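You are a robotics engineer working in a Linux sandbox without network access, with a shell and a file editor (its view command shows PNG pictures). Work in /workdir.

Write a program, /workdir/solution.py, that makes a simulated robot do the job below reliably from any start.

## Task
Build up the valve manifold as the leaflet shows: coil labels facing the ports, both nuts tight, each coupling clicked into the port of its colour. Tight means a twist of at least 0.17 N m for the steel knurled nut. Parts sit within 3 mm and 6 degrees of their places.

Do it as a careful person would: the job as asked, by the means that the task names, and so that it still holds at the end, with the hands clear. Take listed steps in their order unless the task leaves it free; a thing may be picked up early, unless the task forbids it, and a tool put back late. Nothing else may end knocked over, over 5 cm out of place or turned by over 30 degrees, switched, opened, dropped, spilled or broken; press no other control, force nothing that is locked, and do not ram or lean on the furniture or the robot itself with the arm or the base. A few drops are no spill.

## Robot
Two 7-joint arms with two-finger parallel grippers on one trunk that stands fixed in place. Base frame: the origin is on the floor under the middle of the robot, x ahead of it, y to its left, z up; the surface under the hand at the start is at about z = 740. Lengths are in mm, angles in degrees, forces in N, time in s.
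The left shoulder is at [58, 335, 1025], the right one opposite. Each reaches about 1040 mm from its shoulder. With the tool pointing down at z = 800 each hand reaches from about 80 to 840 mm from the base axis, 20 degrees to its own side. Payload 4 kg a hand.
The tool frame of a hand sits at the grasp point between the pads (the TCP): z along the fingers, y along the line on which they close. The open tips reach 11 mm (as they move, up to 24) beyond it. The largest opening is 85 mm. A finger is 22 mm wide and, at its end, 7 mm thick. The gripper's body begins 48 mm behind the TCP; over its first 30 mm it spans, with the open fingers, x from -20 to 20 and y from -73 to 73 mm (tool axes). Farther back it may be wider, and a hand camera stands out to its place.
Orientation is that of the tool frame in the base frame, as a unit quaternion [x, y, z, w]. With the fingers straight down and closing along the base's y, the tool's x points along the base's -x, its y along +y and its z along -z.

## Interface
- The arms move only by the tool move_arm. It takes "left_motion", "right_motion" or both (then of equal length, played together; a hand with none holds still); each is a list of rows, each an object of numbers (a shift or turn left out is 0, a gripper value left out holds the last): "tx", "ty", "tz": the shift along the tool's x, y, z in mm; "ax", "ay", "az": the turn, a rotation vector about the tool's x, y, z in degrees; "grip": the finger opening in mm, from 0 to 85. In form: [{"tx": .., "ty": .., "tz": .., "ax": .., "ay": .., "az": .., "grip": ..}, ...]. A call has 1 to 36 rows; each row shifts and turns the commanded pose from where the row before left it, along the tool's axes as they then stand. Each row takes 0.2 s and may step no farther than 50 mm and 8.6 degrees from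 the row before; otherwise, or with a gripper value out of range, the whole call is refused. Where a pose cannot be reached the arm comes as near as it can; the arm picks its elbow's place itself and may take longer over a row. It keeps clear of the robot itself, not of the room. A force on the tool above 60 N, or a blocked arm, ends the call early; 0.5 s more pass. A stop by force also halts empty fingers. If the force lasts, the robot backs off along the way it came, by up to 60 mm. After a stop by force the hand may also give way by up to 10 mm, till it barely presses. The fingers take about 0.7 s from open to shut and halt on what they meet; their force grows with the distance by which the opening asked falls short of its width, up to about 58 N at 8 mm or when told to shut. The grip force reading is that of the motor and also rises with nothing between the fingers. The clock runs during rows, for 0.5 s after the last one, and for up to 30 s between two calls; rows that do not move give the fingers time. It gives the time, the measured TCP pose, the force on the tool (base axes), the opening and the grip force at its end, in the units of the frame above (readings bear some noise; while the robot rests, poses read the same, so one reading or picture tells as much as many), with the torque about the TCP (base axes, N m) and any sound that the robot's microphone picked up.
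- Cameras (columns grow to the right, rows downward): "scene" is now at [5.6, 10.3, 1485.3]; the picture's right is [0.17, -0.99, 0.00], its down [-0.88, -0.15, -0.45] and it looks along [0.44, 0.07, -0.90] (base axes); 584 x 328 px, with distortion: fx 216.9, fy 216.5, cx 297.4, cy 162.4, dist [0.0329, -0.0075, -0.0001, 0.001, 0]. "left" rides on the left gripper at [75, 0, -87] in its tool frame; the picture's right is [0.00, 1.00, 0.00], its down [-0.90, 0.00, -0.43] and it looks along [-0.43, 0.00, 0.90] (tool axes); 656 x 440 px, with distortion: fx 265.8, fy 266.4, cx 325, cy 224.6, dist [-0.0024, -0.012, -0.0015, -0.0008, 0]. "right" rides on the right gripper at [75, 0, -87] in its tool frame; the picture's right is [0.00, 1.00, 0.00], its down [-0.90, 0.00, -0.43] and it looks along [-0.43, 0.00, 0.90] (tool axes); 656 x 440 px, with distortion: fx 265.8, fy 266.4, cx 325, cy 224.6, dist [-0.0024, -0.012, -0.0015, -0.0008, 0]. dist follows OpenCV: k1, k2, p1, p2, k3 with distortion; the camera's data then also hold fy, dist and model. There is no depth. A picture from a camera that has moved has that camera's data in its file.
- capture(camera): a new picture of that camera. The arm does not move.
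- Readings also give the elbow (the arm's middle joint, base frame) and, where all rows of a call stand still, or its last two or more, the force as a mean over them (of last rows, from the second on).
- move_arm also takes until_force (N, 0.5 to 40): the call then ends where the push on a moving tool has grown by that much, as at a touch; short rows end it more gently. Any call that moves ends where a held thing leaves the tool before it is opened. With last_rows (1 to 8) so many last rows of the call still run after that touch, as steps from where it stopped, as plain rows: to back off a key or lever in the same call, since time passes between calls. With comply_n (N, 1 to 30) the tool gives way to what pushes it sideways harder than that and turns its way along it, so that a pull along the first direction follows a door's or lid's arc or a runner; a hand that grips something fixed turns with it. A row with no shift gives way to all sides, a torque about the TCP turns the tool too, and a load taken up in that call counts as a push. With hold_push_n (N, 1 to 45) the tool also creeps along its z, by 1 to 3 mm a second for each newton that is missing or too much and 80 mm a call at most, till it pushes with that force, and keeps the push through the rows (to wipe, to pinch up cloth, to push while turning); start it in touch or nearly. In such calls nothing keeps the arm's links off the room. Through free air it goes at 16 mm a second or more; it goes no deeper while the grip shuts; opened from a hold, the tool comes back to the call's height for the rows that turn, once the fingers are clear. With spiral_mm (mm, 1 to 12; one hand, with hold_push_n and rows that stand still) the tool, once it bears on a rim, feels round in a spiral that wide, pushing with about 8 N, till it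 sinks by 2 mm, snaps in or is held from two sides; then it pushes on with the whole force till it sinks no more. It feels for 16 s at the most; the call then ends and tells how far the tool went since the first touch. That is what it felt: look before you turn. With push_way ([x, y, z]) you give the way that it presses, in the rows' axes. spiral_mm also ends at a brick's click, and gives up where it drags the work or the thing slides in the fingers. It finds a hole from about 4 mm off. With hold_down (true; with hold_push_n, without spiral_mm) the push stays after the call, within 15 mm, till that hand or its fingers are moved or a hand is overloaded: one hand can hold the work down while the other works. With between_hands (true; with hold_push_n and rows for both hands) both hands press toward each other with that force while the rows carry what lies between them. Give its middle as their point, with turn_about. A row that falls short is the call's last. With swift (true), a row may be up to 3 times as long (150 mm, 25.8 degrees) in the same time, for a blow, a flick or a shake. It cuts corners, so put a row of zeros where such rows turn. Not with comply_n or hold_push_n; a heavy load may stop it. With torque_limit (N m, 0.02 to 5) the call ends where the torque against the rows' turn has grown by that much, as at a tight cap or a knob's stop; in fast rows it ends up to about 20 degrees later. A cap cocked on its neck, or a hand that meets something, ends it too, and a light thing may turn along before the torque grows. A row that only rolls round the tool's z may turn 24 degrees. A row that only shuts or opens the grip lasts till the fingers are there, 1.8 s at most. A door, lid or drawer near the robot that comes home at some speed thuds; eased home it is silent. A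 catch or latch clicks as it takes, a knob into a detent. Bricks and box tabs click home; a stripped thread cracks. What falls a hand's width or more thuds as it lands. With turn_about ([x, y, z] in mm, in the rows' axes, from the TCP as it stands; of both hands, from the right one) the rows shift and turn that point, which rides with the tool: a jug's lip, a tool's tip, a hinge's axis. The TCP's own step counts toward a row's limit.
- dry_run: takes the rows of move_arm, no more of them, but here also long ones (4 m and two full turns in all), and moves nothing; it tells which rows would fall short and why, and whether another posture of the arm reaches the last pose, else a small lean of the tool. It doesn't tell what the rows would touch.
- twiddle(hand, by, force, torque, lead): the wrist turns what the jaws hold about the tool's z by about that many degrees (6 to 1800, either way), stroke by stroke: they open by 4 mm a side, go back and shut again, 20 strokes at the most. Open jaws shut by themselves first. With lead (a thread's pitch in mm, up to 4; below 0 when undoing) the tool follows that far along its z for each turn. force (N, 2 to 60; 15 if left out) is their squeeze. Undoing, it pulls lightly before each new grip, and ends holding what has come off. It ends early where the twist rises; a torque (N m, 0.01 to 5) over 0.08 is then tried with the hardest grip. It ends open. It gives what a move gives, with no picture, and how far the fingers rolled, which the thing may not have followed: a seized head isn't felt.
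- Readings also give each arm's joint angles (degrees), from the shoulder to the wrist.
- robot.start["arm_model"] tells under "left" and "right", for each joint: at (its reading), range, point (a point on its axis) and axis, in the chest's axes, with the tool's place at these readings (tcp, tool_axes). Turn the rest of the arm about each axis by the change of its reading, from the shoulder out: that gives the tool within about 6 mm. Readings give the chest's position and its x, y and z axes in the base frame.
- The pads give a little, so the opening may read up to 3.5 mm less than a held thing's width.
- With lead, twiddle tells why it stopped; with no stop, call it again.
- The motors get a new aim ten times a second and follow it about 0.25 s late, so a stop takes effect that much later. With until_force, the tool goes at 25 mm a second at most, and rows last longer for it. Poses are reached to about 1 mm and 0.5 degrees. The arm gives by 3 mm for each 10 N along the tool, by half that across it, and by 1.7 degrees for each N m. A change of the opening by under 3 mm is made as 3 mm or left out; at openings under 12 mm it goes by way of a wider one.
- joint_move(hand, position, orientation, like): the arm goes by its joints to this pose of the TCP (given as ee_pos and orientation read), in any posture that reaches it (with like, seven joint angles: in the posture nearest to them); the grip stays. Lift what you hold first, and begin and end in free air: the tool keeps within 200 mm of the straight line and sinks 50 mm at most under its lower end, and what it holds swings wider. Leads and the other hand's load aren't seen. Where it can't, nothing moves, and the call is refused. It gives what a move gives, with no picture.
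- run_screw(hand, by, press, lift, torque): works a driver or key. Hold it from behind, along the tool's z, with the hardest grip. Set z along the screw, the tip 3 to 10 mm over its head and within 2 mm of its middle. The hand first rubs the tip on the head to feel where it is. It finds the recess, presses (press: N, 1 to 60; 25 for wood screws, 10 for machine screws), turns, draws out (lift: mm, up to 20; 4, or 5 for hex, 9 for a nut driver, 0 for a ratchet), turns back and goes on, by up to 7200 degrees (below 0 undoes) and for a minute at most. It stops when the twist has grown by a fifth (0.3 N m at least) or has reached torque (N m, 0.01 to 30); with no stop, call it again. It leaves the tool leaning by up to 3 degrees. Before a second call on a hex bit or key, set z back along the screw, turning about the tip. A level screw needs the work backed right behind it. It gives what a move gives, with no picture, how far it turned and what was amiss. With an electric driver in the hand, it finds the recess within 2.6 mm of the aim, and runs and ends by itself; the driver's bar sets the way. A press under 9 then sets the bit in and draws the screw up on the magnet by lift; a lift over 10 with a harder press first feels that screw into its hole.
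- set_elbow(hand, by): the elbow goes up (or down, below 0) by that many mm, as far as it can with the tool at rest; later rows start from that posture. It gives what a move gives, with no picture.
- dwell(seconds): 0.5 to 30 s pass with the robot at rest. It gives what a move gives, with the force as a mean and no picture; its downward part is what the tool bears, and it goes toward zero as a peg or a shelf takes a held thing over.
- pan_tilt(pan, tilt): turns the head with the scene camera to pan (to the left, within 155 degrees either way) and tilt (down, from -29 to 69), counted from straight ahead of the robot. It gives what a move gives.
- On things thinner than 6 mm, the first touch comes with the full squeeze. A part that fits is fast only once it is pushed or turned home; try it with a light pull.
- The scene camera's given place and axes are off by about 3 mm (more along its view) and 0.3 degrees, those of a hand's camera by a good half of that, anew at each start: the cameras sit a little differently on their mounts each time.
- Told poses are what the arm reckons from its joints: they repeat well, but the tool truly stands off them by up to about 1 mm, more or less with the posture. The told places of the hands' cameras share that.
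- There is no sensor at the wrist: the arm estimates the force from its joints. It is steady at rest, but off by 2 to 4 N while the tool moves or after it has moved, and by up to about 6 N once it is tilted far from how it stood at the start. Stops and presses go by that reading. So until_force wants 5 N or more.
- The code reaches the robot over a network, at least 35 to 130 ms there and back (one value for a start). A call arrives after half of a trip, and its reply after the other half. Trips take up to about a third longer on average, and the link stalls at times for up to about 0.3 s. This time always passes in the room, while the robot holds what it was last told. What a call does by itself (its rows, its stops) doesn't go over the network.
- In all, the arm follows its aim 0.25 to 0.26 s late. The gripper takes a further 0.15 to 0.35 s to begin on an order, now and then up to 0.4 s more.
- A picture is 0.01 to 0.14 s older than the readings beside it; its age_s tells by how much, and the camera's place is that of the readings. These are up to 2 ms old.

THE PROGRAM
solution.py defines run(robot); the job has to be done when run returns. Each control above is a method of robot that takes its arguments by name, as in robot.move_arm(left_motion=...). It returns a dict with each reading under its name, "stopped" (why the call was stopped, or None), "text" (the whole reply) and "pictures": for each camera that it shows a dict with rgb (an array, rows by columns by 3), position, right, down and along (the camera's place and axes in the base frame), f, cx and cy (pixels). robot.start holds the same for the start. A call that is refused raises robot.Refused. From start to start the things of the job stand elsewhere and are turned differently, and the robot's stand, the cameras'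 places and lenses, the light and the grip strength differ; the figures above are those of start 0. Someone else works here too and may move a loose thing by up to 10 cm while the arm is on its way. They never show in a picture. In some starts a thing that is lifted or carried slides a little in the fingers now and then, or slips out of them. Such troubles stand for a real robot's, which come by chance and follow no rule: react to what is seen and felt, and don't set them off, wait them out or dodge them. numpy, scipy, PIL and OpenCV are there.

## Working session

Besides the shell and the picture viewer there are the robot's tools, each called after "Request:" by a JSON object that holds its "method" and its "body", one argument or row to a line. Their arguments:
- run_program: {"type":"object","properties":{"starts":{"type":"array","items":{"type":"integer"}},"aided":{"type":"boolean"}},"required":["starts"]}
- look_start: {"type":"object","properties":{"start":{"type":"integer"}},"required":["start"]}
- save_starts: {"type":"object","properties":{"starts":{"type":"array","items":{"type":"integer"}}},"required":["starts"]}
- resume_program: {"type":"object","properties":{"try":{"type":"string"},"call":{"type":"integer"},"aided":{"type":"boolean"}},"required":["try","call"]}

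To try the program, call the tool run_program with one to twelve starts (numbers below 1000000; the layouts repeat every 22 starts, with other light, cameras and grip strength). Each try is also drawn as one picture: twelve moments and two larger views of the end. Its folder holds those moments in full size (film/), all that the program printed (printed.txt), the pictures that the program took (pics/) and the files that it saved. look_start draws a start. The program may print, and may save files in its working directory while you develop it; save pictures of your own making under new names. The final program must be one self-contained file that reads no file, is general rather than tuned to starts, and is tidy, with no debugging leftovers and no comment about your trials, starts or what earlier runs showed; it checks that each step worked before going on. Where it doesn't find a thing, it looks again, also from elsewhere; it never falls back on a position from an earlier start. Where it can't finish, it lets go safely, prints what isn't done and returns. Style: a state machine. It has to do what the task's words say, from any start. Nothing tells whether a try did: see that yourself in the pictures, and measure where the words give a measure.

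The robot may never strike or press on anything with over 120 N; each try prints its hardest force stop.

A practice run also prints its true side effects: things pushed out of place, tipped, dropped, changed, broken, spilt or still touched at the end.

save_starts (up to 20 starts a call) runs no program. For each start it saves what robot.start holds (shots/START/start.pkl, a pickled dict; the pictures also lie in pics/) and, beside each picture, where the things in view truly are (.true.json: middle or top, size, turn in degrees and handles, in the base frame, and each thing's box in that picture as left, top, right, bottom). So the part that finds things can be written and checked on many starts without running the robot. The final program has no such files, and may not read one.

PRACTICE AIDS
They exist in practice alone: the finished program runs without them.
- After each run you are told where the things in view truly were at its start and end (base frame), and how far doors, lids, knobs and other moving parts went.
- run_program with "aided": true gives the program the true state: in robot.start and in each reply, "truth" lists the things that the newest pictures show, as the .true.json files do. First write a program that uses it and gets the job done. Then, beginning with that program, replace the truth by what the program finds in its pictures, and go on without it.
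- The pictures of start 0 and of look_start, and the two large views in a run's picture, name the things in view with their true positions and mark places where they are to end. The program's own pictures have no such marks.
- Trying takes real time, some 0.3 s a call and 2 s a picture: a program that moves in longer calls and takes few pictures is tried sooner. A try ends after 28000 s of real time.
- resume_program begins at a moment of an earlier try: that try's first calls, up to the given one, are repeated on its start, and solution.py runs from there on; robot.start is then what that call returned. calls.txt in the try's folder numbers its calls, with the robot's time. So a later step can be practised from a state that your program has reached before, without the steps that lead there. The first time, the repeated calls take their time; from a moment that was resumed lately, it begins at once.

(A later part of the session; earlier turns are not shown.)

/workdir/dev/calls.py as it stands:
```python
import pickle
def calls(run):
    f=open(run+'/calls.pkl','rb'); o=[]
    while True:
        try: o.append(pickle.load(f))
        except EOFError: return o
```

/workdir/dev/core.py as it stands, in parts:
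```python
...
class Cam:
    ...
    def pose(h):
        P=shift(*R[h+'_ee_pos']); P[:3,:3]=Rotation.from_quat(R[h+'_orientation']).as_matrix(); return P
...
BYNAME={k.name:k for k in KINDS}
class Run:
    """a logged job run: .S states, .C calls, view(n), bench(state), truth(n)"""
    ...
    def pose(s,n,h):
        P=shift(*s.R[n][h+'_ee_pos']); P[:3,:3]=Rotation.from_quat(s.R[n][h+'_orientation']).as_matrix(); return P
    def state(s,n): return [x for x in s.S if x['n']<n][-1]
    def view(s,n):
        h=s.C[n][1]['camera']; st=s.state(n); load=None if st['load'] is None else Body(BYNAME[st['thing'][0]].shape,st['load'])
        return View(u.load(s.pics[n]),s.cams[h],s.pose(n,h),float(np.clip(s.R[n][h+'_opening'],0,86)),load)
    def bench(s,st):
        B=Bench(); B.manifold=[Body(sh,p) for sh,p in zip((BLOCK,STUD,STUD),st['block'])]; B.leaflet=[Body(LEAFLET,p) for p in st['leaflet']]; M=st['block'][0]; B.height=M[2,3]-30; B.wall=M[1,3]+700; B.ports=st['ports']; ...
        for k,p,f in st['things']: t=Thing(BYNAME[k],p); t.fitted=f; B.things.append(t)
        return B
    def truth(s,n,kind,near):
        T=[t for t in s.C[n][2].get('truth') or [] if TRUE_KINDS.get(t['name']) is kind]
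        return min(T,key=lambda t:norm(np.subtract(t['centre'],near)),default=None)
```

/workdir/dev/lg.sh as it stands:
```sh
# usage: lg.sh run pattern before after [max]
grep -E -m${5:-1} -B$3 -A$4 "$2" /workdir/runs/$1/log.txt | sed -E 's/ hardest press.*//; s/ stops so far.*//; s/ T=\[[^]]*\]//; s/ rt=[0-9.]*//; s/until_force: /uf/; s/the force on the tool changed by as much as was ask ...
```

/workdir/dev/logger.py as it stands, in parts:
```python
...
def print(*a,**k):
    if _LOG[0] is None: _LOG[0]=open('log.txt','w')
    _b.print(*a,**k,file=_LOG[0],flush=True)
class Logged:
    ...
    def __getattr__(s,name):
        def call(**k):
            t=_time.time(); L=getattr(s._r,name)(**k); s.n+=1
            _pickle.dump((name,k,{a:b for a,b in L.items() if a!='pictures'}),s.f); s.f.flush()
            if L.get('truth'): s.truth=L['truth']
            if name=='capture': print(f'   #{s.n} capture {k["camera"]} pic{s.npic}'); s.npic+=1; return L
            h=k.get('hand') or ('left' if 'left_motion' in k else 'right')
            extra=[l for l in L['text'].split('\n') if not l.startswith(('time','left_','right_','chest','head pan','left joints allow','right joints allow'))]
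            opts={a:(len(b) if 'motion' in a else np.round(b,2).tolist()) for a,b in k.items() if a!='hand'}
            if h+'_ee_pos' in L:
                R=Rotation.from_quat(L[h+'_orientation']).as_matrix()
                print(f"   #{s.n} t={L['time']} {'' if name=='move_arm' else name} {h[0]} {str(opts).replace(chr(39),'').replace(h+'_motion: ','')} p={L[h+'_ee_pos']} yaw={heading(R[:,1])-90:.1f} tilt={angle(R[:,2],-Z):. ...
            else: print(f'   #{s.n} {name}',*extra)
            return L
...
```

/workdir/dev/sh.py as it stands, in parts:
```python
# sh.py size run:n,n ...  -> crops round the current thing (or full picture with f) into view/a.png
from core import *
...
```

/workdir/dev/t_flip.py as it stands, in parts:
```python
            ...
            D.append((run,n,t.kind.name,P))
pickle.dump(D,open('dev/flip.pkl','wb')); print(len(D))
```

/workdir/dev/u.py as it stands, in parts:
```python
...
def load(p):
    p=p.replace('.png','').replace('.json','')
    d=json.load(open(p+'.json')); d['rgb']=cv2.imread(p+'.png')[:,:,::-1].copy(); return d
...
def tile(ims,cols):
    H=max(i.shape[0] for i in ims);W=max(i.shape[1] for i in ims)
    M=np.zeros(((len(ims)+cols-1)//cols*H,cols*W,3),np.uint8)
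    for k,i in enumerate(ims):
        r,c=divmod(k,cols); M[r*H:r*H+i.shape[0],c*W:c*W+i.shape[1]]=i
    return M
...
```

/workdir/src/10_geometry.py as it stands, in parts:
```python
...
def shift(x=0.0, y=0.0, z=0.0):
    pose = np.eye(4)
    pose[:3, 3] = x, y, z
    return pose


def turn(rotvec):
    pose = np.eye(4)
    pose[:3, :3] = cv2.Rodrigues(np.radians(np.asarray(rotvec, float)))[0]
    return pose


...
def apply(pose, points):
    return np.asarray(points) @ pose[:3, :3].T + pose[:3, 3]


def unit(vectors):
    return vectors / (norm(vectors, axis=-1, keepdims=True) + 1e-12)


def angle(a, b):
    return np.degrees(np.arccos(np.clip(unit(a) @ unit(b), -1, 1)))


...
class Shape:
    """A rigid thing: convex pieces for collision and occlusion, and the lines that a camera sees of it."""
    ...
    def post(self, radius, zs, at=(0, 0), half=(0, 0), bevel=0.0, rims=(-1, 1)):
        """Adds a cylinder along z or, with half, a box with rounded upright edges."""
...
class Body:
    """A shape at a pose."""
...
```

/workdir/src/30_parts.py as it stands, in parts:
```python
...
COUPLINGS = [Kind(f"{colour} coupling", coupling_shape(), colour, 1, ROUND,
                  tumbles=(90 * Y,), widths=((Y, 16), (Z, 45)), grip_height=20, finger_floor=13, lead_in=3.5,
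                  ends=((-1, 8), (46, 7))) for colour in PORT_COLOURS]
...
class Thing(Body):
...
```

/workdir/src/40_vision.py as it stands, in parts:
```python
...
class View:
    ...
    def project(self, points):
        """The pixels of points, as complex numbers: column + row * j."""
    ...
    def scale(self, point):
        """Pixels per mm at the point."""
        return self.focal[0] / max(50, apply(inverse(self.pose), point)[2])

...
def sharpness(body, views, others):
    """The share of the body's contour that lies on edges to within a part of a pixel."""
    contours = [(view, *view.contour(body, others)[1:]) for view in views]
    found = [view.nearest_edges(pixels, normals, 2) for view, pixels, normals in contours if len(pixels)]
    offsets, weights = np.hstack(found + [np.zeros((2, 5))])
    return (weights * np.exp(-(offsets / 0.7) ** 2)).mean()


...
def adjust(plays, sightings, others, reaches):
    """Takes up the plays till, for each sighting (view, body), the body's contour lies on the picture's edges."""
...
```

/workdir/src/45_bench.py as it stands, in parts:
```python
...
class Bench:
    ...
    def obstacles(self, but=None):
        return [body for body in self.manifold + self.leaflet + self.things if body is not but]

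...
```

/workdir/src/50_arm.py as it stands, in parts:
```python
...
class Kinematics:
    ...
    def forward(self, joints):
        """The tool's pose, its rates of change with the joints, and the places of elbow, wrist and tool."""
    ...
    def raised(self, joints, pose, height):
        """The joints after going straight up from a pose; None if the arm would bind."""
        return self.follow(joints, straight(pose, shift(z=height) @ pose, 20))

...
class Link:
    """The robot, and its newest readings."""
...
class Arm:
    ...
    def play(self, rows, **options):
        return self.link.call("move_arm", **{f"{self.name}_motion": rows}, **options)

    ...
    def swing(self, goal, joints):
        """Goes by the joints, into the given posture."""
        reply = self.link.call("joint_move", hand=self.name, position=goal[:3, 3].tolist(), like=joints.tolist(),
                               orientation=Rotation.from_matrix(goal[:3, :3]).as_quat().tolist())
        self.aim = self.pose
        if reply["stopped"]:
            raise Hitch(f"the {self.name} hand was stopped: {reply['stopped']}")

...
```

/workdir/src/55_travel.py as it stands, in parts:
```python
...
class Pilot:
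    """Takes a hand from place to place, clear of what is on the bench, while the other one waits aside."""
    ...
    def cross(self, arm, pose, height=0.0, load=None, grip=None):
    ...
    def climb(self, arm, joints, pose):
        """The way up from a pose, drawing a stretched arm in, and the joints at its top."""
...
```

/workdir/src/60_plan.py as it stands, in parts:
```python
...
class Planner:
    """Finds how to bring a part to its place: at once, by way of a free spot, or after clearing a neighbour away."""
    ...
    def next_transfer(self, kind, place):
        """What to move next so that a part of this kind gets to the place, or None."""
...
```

```bash
cd /workdir && cat > dev/t_flip3.py <<'E'
from core import *
D=pickle.load(open('dev/flip.pkl','rb')); out=[]; R=None
zs=np.arange(-6,51.5,.25); rs=np.arange(-10,10.1,.25)
for run,n,name,P in D:
    if not R or R.run!=run: R=Run(run)
    v=R.view(n); B=R.bench(R.state(n)); O=[b for b in B.obstacles() if getattr(b,'kind',0) is not BYNAME[name]]
    t=Thing(BYNAME[name],P); t.shape=Shape(1.5).post(8,(12,33.3),bevel=.3); adjust([t.play(1.5,.5,3)],[(v,t)],O,(3,2,2))
    ax=t.pose[:3,2]; ray=unit(v.eye-t.middle); lat=unit(np.cross(ax,ray))
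    q=v.project(apply(t.pose,np.outer(zs,Z))[None]+rs[:,None,None]*lat)
    out.append((v.scale(t.middle),ray@ax,cv2.remap(v.rgb,np.float32(q.real),np.float32(q.imag),cv2.INTER_CUBIC),f"{run.split('start')[1]}:{n}"))
pickle.dump(out,open('dev/strips.pkl','wb'))
sel=[o for o in out if o[0]>1.5 and abs(o[1])<.25]; print(len(sel)); ims=[]
for o in sel[::2][:34]:
    im=(255*(o[2][...,::-1]/255.)**.75).astype(np.uint8).copy(); cv2.putText(im,o[3],(3,10),0,.4,(0,255,255)); ims.append(im)
S=np.array([o[2]/np.median(o[2][:,:12].reshape(-1,3),0) for o in sel],float)
ims.append(np.uint8(np.clip(S.mean(0)*150,0,255))[...,::-1]); g=np.mean([np.hypot(*np.gradient(s.mean(2))) for s in S],0); ims.append(np.uint8(np.clip(g*4000,0,255))[...,None].repeat(3,2))
cv2.imwrite('view/a.png',u.tile(ims,6))
E
python3 dev/t_flip3.py
```

```text
72/workdir/dev/t_flip3.py:15: RuntimeWarning: divide by zero encountered in divide
  S=np.array([o[2]/np.median(o[2][:,:12].reshape(-1,3),0) for o in sel],float)
/workdir/dev/t_flip3.py:15: RuntimeWarning: invalid value encountered in divide
  S=np.array([o[2]/np.median(o[2][:,:12].reshape(-1,3),0) for o in sel],float)
/workdir/dev/t_flip3.py:16: RuntimeWarning: invalid value encountered in cast
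  ims.append(np.uint8(np.clip(S.mean(0)*150,0,255))[...,::-1]); g=np.mean([np.hypot(*np.gradient(s.mean(2))) for s in S],0); ims.append(np.uint8(np.clip(g*4000,0,255))[...,None].repeat(3,2))
numpy/lib/_function_base_impl.py:1305: RuntimeWarning: invalid value encountered in subtract
  out[tuple(slice1)] = (f[tuple(slice4)] - f[tuple(slice2)]) / (2. * ax_dx)
numpy/lib/_function_base_impl.py:1327: RuntimeWarning: invalid value encountered in subtract
  out[tuple(slice1)] = (f[tuple(slice2)] - f[tuple(slice3)]) / dx_0
numpy/lib/_function_base_impl.py:1334: RuntimeWarning: invalid value encountered in subtract
  out[tuple(slice1)] = (f[tuple(slice2)] - f[tuple(slice3)]) / dx_n
```

View /workdir/view/a.png

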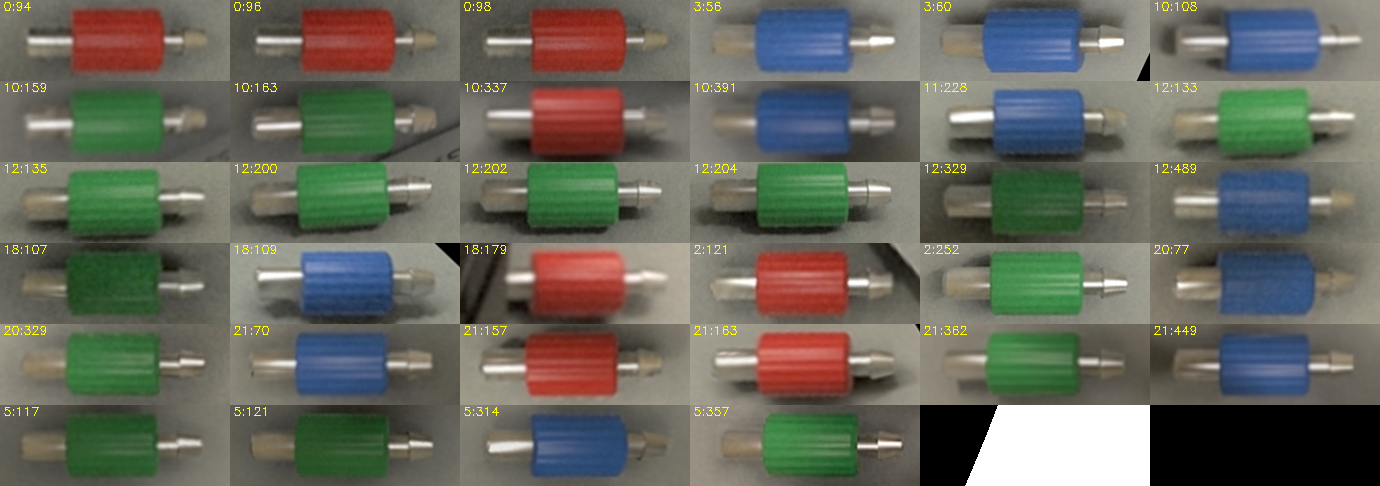

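```bash
cd /workdir && cat > dev/t_flip4.py <<'E'
from core import *
O=pickle.load(open('dev/strips.pkl','rb')); zs=np.arange(-6,51.5,.25)-22.65; rs=np.arange(-10,10.1,.25)
def feats(sc,c,im):
    s=cv2.GaussianBlur(im.astype(np.float32),(0,0),2.0); gz=norm(np.gradient(s,axis=1),axis=2); gr=np.gradient(s,axis=0); f=[]
    ch=np.ptp(s,axis=2)/(s.max(2)+1); ch0=np.median(ch[abs(rs)<5][:,abs(zs)<5]); q=np.sqrt(1-c*c)
    for e in (-1,1):
        z=e*zs; step=np.sqrt((gz[abs(rs)<3][:,(z>14)&(z<18.5)]**2).mean())
        g=norm(gr[:,(z>12)&(z<21)].mean(1),axis=1); wide=g[abs(abs(rs)-4)<.5].mean(); thin=g[abs(abs(rs)-2.6)<.5].mean()
        grey=np.clip(1.3*(1-ch[abs(rs)<6][:,(z>11)&(z<11.5+2*abs(c)/q)].mean(1)/ch0),0,1).sum()*.125
        f.append([np.log(step+1e-3),np.log(thin/wide),grey])
    f=np.array(f); return [*(f[1]-f[0])[:2],f[int(c>0),2]]
F=np.array([[o[0],o[1],*feats(*o[:3])] for o in O]); F=F[np.isfinite(F).all(1)]
for s0,s1 in ((0,1.3),(1.3,1.8),(1.8,9)):
    for c0,c1 in ((-1,-.7),(-.7,-.4),(-.4,-.15),(-.15,.15),(.15,.4),(.4,.7),(.7,1)):
        d=F[(F[:,0]>=s0)&(F[:,0]<s1)&(F[:,1]>=c0)&(F[:,1]<c1)][:,2:]
        if len(d)>2: print(s0,c0,c1,len(d),'step %.2f+-%.2f w%d'%(d[:,0].mean(),d[:,0].std(),(d[:,0]<0).sum()),' width %.2f+-%.2f w%d'%(d[:,1].mean(),d[:,1].std(),(d[:,1]<0).sum()),' grey %.2f+-%.2f'%(d[:,2].mean(),d[:,2].std()))
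E
python3 dev/t_flip4.py 2>/dev/null
```

```text
0 -0.7 -0.4 13 step 0.61+-0.36 w0  width -0.46+-0.84 w11  grey 4.55+-0.53
0 -0.4 -0.15 14 step 0.81+-0.58 w2  width -0.24+-0.75 w7  grey 4.93+-0.66
0 -0.15 0.15 16 step 0.63+-0.43 w2  width 0.69+-1.28 w6  grey 3.80+-1.27
0 0.15 0.4 18 step 0.26+-0.69 w4  width 0.76+-1.15 w4  grey 4.31+-0.86
0 0.4 0.7 18 step -0.12+-0.62 w7  width 1.43+-0.91 w0  grey 3.67+-0.87
1.3 -1 -0.7 5 step -1.67+-0.72 w5  width 0.08+-0.85 w2  grey 3.74+-0.69
1.3 -0.7 -0.4 25 step 0.43+-0.98 w8  width -0.27+-0.83 w15  grey 4.25+-0.74
1.3 -0.4 -0.15 27 step 0.75+-0.74 w4  width 0.39+-0.93 w10  grey 5.00+-0.74
1.3 -0.15 0.15 55 step 0.82+-0.53 w4  width 0.66+-1.04 w11  grey 4.00+-1.30
1.3 0.15 0.4 30 step 0.49+-0.76 w10  width 0.76+-0.74 w6  grey 3.72+-0.67
1.3 0.4 0.7 27 step -0.12+-0.54 w13  width 1.22+-0.85 w2  grey 3.19+-0.87
1.3 0.7 1 11 step 1.13+-1.02 w3  width 0.41+-0.65 w3  grey 2.97+-0.80
1.8 -1 -0.7 7 step -1.96+-0.40 w7  width 0.92+-0.68 w1  grey 3.87+-0.91
1.8 -0.7 -0.4 10 step 0.66+-0.60 w1  width -0.04+-0.84 w5  grey 4.19+-0.61
1.8 -0.4 -0.15 12 step 0.88+-0.64 w0  width 0.42+-0.72 w4  grey 5.14+-0.71
1.8 -0.15 0.15 24 step 1.06+-0.49 w1  width 0.68+-1.14 w8  grey 3.78+-1.42
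1.8 0.15 0.4 13 step 0.69+-1.03 w3  width 1.08+-0.85 w2  grey 3.48+-1.04
1.8 0.4 0.7 15 step -0.01+-0.45 w8  width 1.18+-0.58 w0  grey 2.33+-0.66
1.8 0.7 1 9 step 1.69+-1.04 w1  width -0.61+-1.00 w5  grey 3.22+-0.73
```

```bash
cd /workdir && cat > dev/t_flip2.py <<'E'
from core import *
D=pickle.load(open('dev/flip.pkl','rb')); out=[]; R=None
def mk(rn,rc,z0,z1,rs=4):
    s=Shape(1.5).post(rs,(z0,12),bevel=.4,rims=(-1,)).post(8,(12,33.3),bevel=.3)
    return s.post(rn,(33.3,38.7),rims=()).post(rc,(38.7,41.7),rims=(-1,)).post(rc-.6,(41.7,z1),rims=(1,))
SH=[COUPLINGS[0].shape,mk(2.5,3.2,0,45.3),mk(2.5,3.2,.5,44.8),mk(2.8,3.4,.5,44.8)]
def step(t,v):
    lat=unit(np.cross(t.pose[:3,2],v.eye-t.middle)); e=[]
    for sg in (1,-1):
        q=v.project(apply(t.pose,np.outer(22.65+sg*np.arange(13.5,19.1,.5),Z))+np.arange(-2.5,2.6,.5)[:,None,None]*lat)
        e.append(norm(np.diff(cv2.remap(v.smooth,np.float32(q.real),np.float32(q.imag),cv2.INTER_LINEAR),axis=1))+1e-3)
    return np.log(e[0]/e[1])
for run,n,name,P in D:
    if not R or R.run!=run: R=Run(run)
    v=R.view(n); B=R.bench(R.state(n)); O=[b for b in B.obstacles() if getattr(b,'kind',0) is not BYNAME[name]]; r=[]
    for sh in SH:
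        s=[]
        for f in (1,0):
            t=Thing(BYNAME[name],P@shift(z=45.3*f)@turn(180*f*X)); t.shape=sh; adjust([t.play(1.5,.5,3)],[(v,t)],O,(3,2,2)); s.append(sharpness(t,[v],O))
        r.append(s[1]-s[0])
    out.append((v.scale(t.middle),unit(v.eye-t.middle)@P[:3,2],*r,step(t,v)/10,hash((run,name))%10000))
o=np.array(out); np.save('dev/flip.npy',o)
for s0,s1 in ((1.3,1.8),(1.8,9)):
    for c0,c1 in ((-1,-.4),(-.4,-.2),(-.2,.2),(.2,.4),(.4,1)):
        d=o[(o[:,0]>=s0)&(o[:,0]<s1)&(o[:,1]>=c0)&(o[:,1]<c1)][:,2:-1]
        if len(d): print(s0,c0,c1,len(d),*['%.3f+-%.3f w%d'%(x.mean(),x.std(),(x<0).sum()) for x in d.T])
E
python3 dev/t_flip2.py
```

```text
1.3 -1 -0.4 30 0.087+-0.044 w2 0.079+-0.040 w2 0.103+-0.051 w0 0.102+-0.053 w0 -0.007+-0.099 w18
1.3 -0.4 -0.2 21 0.080+-0.081 w2 0.063+-0.083 w3 0.078+-0.071 w2 0.075+-0.070 w2 0.076+-0.048 w2
1.3 -0.2 0.2 71 0.057+-0.053 w11 0.050+-0.053 w15 0.062+-0.050 w7 0.057+-0.049 w10 0.061+-0.053 w9
1.3 0.2 0.4 21 0.046+-0.036 w2 0.061+-0.027 w1 0.082+-0.039 w0 0.088+-0.046 w1 -0.024+-0.070 w11
1.3 0.4 1 37 0.080+-0.044 w1 0.079+-0.042 w1 0.099+-0.036 w1 0.116+-0.046 w1 0.044+-0.086 w11
1.8 -1 -0.4 17 0.128+-0.041 w0 0.095+-0.033 w0 0.132+-0.046 w0 0.133+-0.044 w0 -0.048+-0.127 w11
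1.8 -0.4 -0.2 11 0.108+-0.030 w0 0.084+-0.080 w1 0.105+-0.073 w1 0.114+-0.073 w0 0.078+-0.057 w0
1.8 -0.2 0.2 30 0.063+-0.078 w3 0.059+-0.067 w6 0.066+-0.083 w8 0.073+-0.067 w4 0.105+-0.057 w1
1.8 0.2 0.4 8 0.061+-0.031 w1 0.072+-0.018 w0 0.106+-0.038 w0 0.130+-0.030 w0 0.004+-0.091 w3
1.8 0.4 1 24 0.072+-0.042 w0 0.058+-0.038 w2 0.077+-0.057 w3 0.097+-0.063 w2 0.074+-0.108 w4
```

```bash
cd /workdir && cat > /tmp/a.py <<'E'
import sys; sys.path.insert(0,'/workdir/dev')
from core import *
class Rb:
    def __init__(s,st): s.start=st
for run,N in (('016_start10',396),('016_start12',354)):
    R=Run(run); st=[s for s in R.S if s['n']<N and s['state']=='choose'][-1]; B=R.bench(st)
    L=Link(Rb(R.R[st['n']])); arms=[Arm(L,h) for h in('left','right')]; Pi=Pilot(arms,B); P=Planner(arms,B)
    T=P.next_transfer(BYNAME[R.state(N)['thing'][0]],st['slot']); a=T.put.arm; K=a.kinematics
    q=K.raised(T.put.joints,T.put.tool,60); down,last=Pi.climb(a,q,shift(z=60)@T.put.tool); print(T.put.joints,q,last,down[-1][:3,3],K.forward(last)[2][:2])
    first=np.array(R.R[N+(N==396)][a.name+'_joint angles']); print(first,np.array([K.forward(x)[0][2,3] for x in np.linspace(first,last,9)]).round())
n=0;d=[]
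for run in glob.glob('runs/016*'):
    for name,k,r in calls(run):
        if name=='joint_move': d.append(np.abs(np.subtract(k['like'],r[k['hand']+'_joint angles'])).max())
print(len(d),np.sort(d).round())
E
python3 /tmp/a.py; bash dev/lg.sh 016_start10 "#41[0-9] .*tilt" 0 0 9 | cut -c1-150; grep -h "joint_move" runs/016*/log.txt | grep -o "tilt=[0-9.]*\| j=.*\]" | paste - - | sort -t= -k2 -n | tail -8
```

```text
[ 32.37  42.62   0.   129.   142.04  38.15   7.28] [ 35.75  32.13   5.02 129.07 134.82  28.41  16.15] [ 51.5   20.82  24.87 125.33 107.32  13.61  45.63] [ 554.56 -157.14  944.6 ] [[ 159.21 -214.59 1417.27]
 [ 335.74 -156.58 1163.55]]
[16.4 13.9  0.5 97.2 -0.1 68.7  4.1] [1011.  995.  993.  998. 1004. 1004.  995.  975.  945.]
[ -0.72  44.11 -17.38 128.07 153.42  40.27  21.17] [ -0.3   33.88 -15.48 127.32 148.53  29.55  25.23] [  8.85  20.76  -2.98 123.45 134.1   12.43  37.73] [ 604.41 -264.66  944.28] [[ 207.89 -312.51 1418.14]
 [ 385.67 -264.69 1163.28]]
[ 14.6  48.  -27.   66.5  -7.6 105.3 140.5] [985. 928. 909. 923. 955. 984. 995. 980. 944.]
196 [0. 0. 0. 0. 0. 0. 0. 0. 0. 0. 0. 0. 0. 0. 0. 0. 0. 0. 0. 0. 0. 0. 0. 0. 0. 0. 1. 1. 1. 1. 1. 1. 1. 1. 1. 1. 1. 1. 1. 1. 1. 1. 1. 1. 1. 1. 1. 1. 1. 1. 1. 1. 1. 1. 1. 1.
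 1. 1. 1. 1. 1. 1. 1. 1. 1. 1. 1. 1. 1. 1. 1. 1. 1. 1. 1. 1. 1. 1. 1. 1. 1. 1. 1. 1. 1. 1. 1. 1. 1. 1. 1. 1. 2. 2. 2. 2. 2. 2. 2. 2. 2. 2. 2. 2. 2. 2. 2. 2. 2. 2. 2. 2.
 2. 2. 2. 2. 2. 2. 2. 2. 2. 2. 2. 2. 2. 2. 2. 2. 2. 2. 2. 2. 2. 2. 2. 2. 2. 2. 2. 2. 2. 2. 2. 2. 2. 2. 2. 2. 2. 2. 2. 2. 2. 2. 2. 2. 2. 2. 2. 3. 3. 3. 3. 3. 3. 3. 3. 3.
 3. 3. 3. 3. 3. 3. 3. 3. 3. 3. 3. 3. 3. 3. 3. 3. 3. 3. 3. 3. 4. 4. 4. 4. 4. 4. 4. 4.]
 #410 t=758.9  r {24} p=[380.5,-590.8,1009.5] yaw=-149.9 tilt=0.0 F=[0.9,-1.6,2.2] o=36.3 j=[-36,16,5,94,-2,70,71]
 #411 t=765.7  l {27} p=[721.1,43.5,893.7] yaw=5.1 tilt=15.0 F=[0.3,-1.0,1.5] o=85.1 j=[17,55,-17,52,16,61,143]
--
 #413 t=771.7  l {27} p=[419.6,350.1,1009.3] yaw=-210.0 tilt=0.2 F=[0.0,-1.4,2.2] o=85.1 j=[5,10,9,103,-2,68,35]
 #414 t=778.1  r {26} p=[719.3,-141.0,896.0] yaw=-12.5 tilt=14.9 F=[0.2,-2.1,4.3] o=85.1 j=[5,51,-25,62,24,57,137]
--
 #416 t=780.1  r {7} p=[669.2,-98.9,899.9] yaw=-8.7 tilt=0.3 F=[0.8,-2.8,0.8] o=85.1 j=[12,57,-26,46,22,81,141]
--
 #418 t=782.1  r {7} p=[669.5,-3.8,898.9] yaw=-1.4 tilt=0.1 F=[0.8,-3.0,2.4] o=85.1 j=[23,66,-25,26,23,91,145]
tilt=45.2	 j=[34,21,-31,116,86,32,-103]
tilt=45.2	 j=[66,56,-9,45,42,109,-128]
tilt=59.7	 j=[60,53,-18,66,78,78,-115]
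tilt=59.8	 j=[56,48,-17,78,79,75,-121]
tilt=59.8	 j=[60,53,-16,65,77,78,-114]
tilt=59.8	 j=[60,53,-17,66,77,78,-115]
tilt=59.9	 j=[64,61,-16,48,75,82,-106]
tilt=60.0	 j=[62,61,1,47,63,70,-99]
```

```bash
cd /workdir && cat > dev/t_truth.py <<'E'
from core import *
for run in sys.argv[1:]:
    R=Run(run); o=[]; N=0
    for n in R.caps:
        st=R.state(n)
        if st['load'] is not None:
            k=BYNAME[st['thing'][0]]; T=R.pose(n,st['arm']); b=Body(k.shape,T@st['load']); t=R.truth(n,k,b.middle); N+=1
            if t:
                d=(t['centre']-b.middle); a=t['tilt']-angle(b.pose[:3,2],Z)
                if norm(d)>1.9 or abs(a)>1.5: o.append(f"\n  {n} {k.name[:5]} held tool{(d@T[:3,:3]).round(1)} base{d.round(1)} tilt {a:.0f} lean {angle(T[:3,2],-Z):.0f}")
        if st['state']=='verify':
            k=BYNAME[st['thing'][0]]; b=Body(k.shape,st['slot']); t=R.truth(n,k,b.middle)
            if t and (norm(t['centre']-b.middle)>2 or t['tilt']>2): o.append(f"\n  {n} {k.name[:5]} placed {(t['centre']-b.middle).round(1)} tilt {t['tilt']} yaw {t['yaw']}")
    print(run[5:],N,*o)
E
python3 dev/t_truth.py runs/016*; grep -h "^SITS" runs/016*/log.txt | python3 -c "
import sys,re,numpy as np,collections
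D=collections.defaultdict(list)
for l in sys.stdin:
    k=re.match(r'SITS ([a-z ]*)',l)[1].split()[-1]; D[k].append([float(x) for x in re.findall(r'-?\d+\.\d*',l)])
np.set_printoptions(precision=2,suppress=True,linewidth=170)
for k,v in D.items():
    v=np.array(v); print(k,len(v),'match low',np.sort(v[:,0])[:3],'z',np.sort(v[:,3])[[0,1,-2,-1]],'xy',abs(v[:,1:3]).max(),'rot',abs(v[:,4:]).max(0))
"; grep -h "review gone: [a-z]" runs/016*/log.txt | cut -c1-70; grep -A1 "== set_down fit .* coupling" -A4 runs/016*/log.txt | grep -o "short [0-9.]*" | awk '{printf "%.1f ",$2-7}'
```

```text
016_start10 19 
  208 coil placed [ 0.9  2.3 -0. ] tilt 0 yaw -90.0
016_start11 18 
  99 plung held tool[-1.4  0.5  2.6] base[ 2.5  0.5 -1.5] tilt 0 lean 30 
  120 plung held tool[-1.8 -0.3 -0.1] base[ 0.9 -0.8  1.3] tilt 179 lean 45 
  313 nut placed [-0.5 -0.6 -2. ] tilt 0 yaw -1.0 
  323 nut held tool[1.  0.9 1.7] base[-0.5 -0.9 -1.9] tilt -0 lean 15 
  347 nut placed [-0.6 -0.6 -2. ] tilt 0 yaw 55.0
016_start12 19 
  317 nut held tool[ 1.4 -0.2 -4. ] base[1.4 0.2 4. ] tilt -0 lean 0
016_start18 16 
  70 plung held tool[3.3 0.6 0.9] base[-0.2  3.4 -1. ] tilt -0 lean 0 
  148 plung held tool[ 0.8 -0.1  1.5] base[ 0.5 -0.1 -1.6] tilt 3 lean 45 
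  277 clamp held tool[ 1.7 -0.1  1.6] base[ 0.2 -2.3  0. ] tilt -0 lean 45
016_start2 18 
  420 blue  held tool[ 0.8  0.3 -0.5] base[ 0.1 -0.3  0.9] tilt 2 lean 60
016_start20 14 
  66 plung held tool[-1.1  0.1  1.6] base[ 0.4 -1.1 -1.6] tilt -0 lean 0 
  107 plung held tool[ 1.6 -0.8  0.7] base[-1.3 -0.1 -1.4] tilt -0 lean 30 
  197 coil held tool[-0.4  0.5  2.2] base[ 0.2 -0.5 -2.2] tilt -0 lean 15
016_start21 19 
  180 core  held tool[-3.8  0.4 -2.4] base[-0.4  4.5  0.2] tilt -0 lean 30 
  368 green held tool[-1.9  0.2  1.7] base[2.5 0.2 0.1] tilt 1 lean 45 
  377 green placed [ 2.   0.4 -0.8] tilt 6 yaw 180.0
016_start3 12
016_start5 14 
  184 coil placed [ 1.7 -0.9 -0.6] tilt 0 yaw -90.0 
  212 coil held tool[1.7 0.2 4.2] base[-0.6  0.2 -4.5] tilt 1 lean 15 
  320 nut held tool[-2.6  0.2  0.1] base[ 1.5 -2.1 -0.1] tilt 180 lean 0 
  343 nut placed [-0.4  0.1 -7.3] tilt 180 yaw -135.0
016_start7 14 
  103 plung held tool[ 3.8 -0.8  1.3] base[ 3.8 -1.2  0.8] tilt -0 lean 30 
  257 coil placed [-0.8  2.   0.2] tilt 0 yaw -90.0 
  345 nut held tool[-1.3 -0.2 -1.4] base[-0.8 -1.   1.4] tilt 180 lean 0 
  352 nut placed [-1.5  1.  -6.5] tilt 180 yaw -74.0
plunger 30 match low [0.43 0.44 0.5 ] z [-0.9 -0.7  1.9  2.1] xy 0.7 rot [0.6 0.5 0. ]
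tube 30 match low [0.63 0.66 0.67] z [-0.6 -0.3  1.3  1.3] xy 0.5 rot [0.5 0.5 0. ]
coil 30 match low [0.62 0.65 0.65] z [-1.4 -1.1  0.6  0.7] xy 0.7 rot [0.9 0.6 1.3]
bar 10 match low [0.82 0.85 0.85] z [-0.6 -0.5  0.4  0.4] xy 0.6 rot [0.3 0.5 0.3]
nut 19 match low [0.35 0.36 0.71] z [-0.7 -0.7  0.8  1. ] xy 0.4 rot [0.4 0.4 0. ]
coupling 34 match low [0.51 0.52 0.52] z [-0.6 -0.5  1.4  1.4] xy 0.5 rot [0.5 0.6 0. ]
 review gone: blue coupling[725.3,-50.7,747.8]:0.15 | ok: part:0.78
 review gone: plunger[689.3,41.1,757.7]:0.03 | ok: part:0.61 gree:0.56
 review gone: plunger[689.7,40.5,757.7]:0.04 | ok: part:0.58 gree:0.54
 review gone: plunger[689.4,40.0,757.7]:0.13 | ok: part:0.71 gree:0.62
 review gone: blue coupling[424.0,-89.2,747.5]:0.29 | ok:
 review gone: plunger[341.6,-52.4,745.3]:0.06 | ok: coil:0.90 core:0.8
 review gone: red coupling[411.5,94.6,747.9]:0.11 | ok: part:0.78
0.1 -2.0 1.8 -0.3 -0.3 0.8 -2.2 -1.5 -3.2 -0.6 0.5 0.0 0.1 0.5 0.7 0.3 -1.1 -0.8 0.4 -0.1 -0.2 -2.3 -0.7 2.3 0.3 -0.1 -2.4 0.2 
```

```bash
cd /workdir && wc -l src/*.py && ls dev runs | head -120
```

```text
   13 src/00_head.py
  205 src/10_geometry.py
   53 src/20_gripper.py
  120 src/30_parts.py
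  209 src/40_vision.py
  193 src/45_bench.py
  236 src/50_arm.py
  122 src/55_travel.py
  208 src/60_plan.py
  320 src/70_job.py
 1679 total
dev:
cache.pkl
calls.py
core.py
det2.sh
fake.py
flip.npy
flip.pkl
hs.sh
lg.sh
logger.py
mk.sh
mk_cache.py
mont.py
mounts.pkl
padviews.pkl
pm.py
sh.py
short.sh
strips.pkl
sub.py
t_c.py
t_cal.py
t_cal2.py
t_cal3.py
t_cp.py
t_cp2.py
t_det.py
t_e.py
t_flip.py
t_flip2.py
t_flip3.py
t_flip4.py
t_g.py
t_ik.py
t_k.py
t_l.py
t_m.py
t_map.py
t_p.py
t_plan.py
t_truth.py
t_v.py
u.py
x0.py
x1.py
x2.py
x3.py
x4.py

runs:
010_start0
012_start0
014_start0
014_start10
014_start11
014_start12
014_start18
014_start2
014_start20
014_start21
014_start3
014_start5
014_start7
014_start9
015_start0
015_start3
016_start10
016_start11
016_start12
016_start18
016_start2
016_start20
016_start21
016_start3
016_start5
016_start7
```

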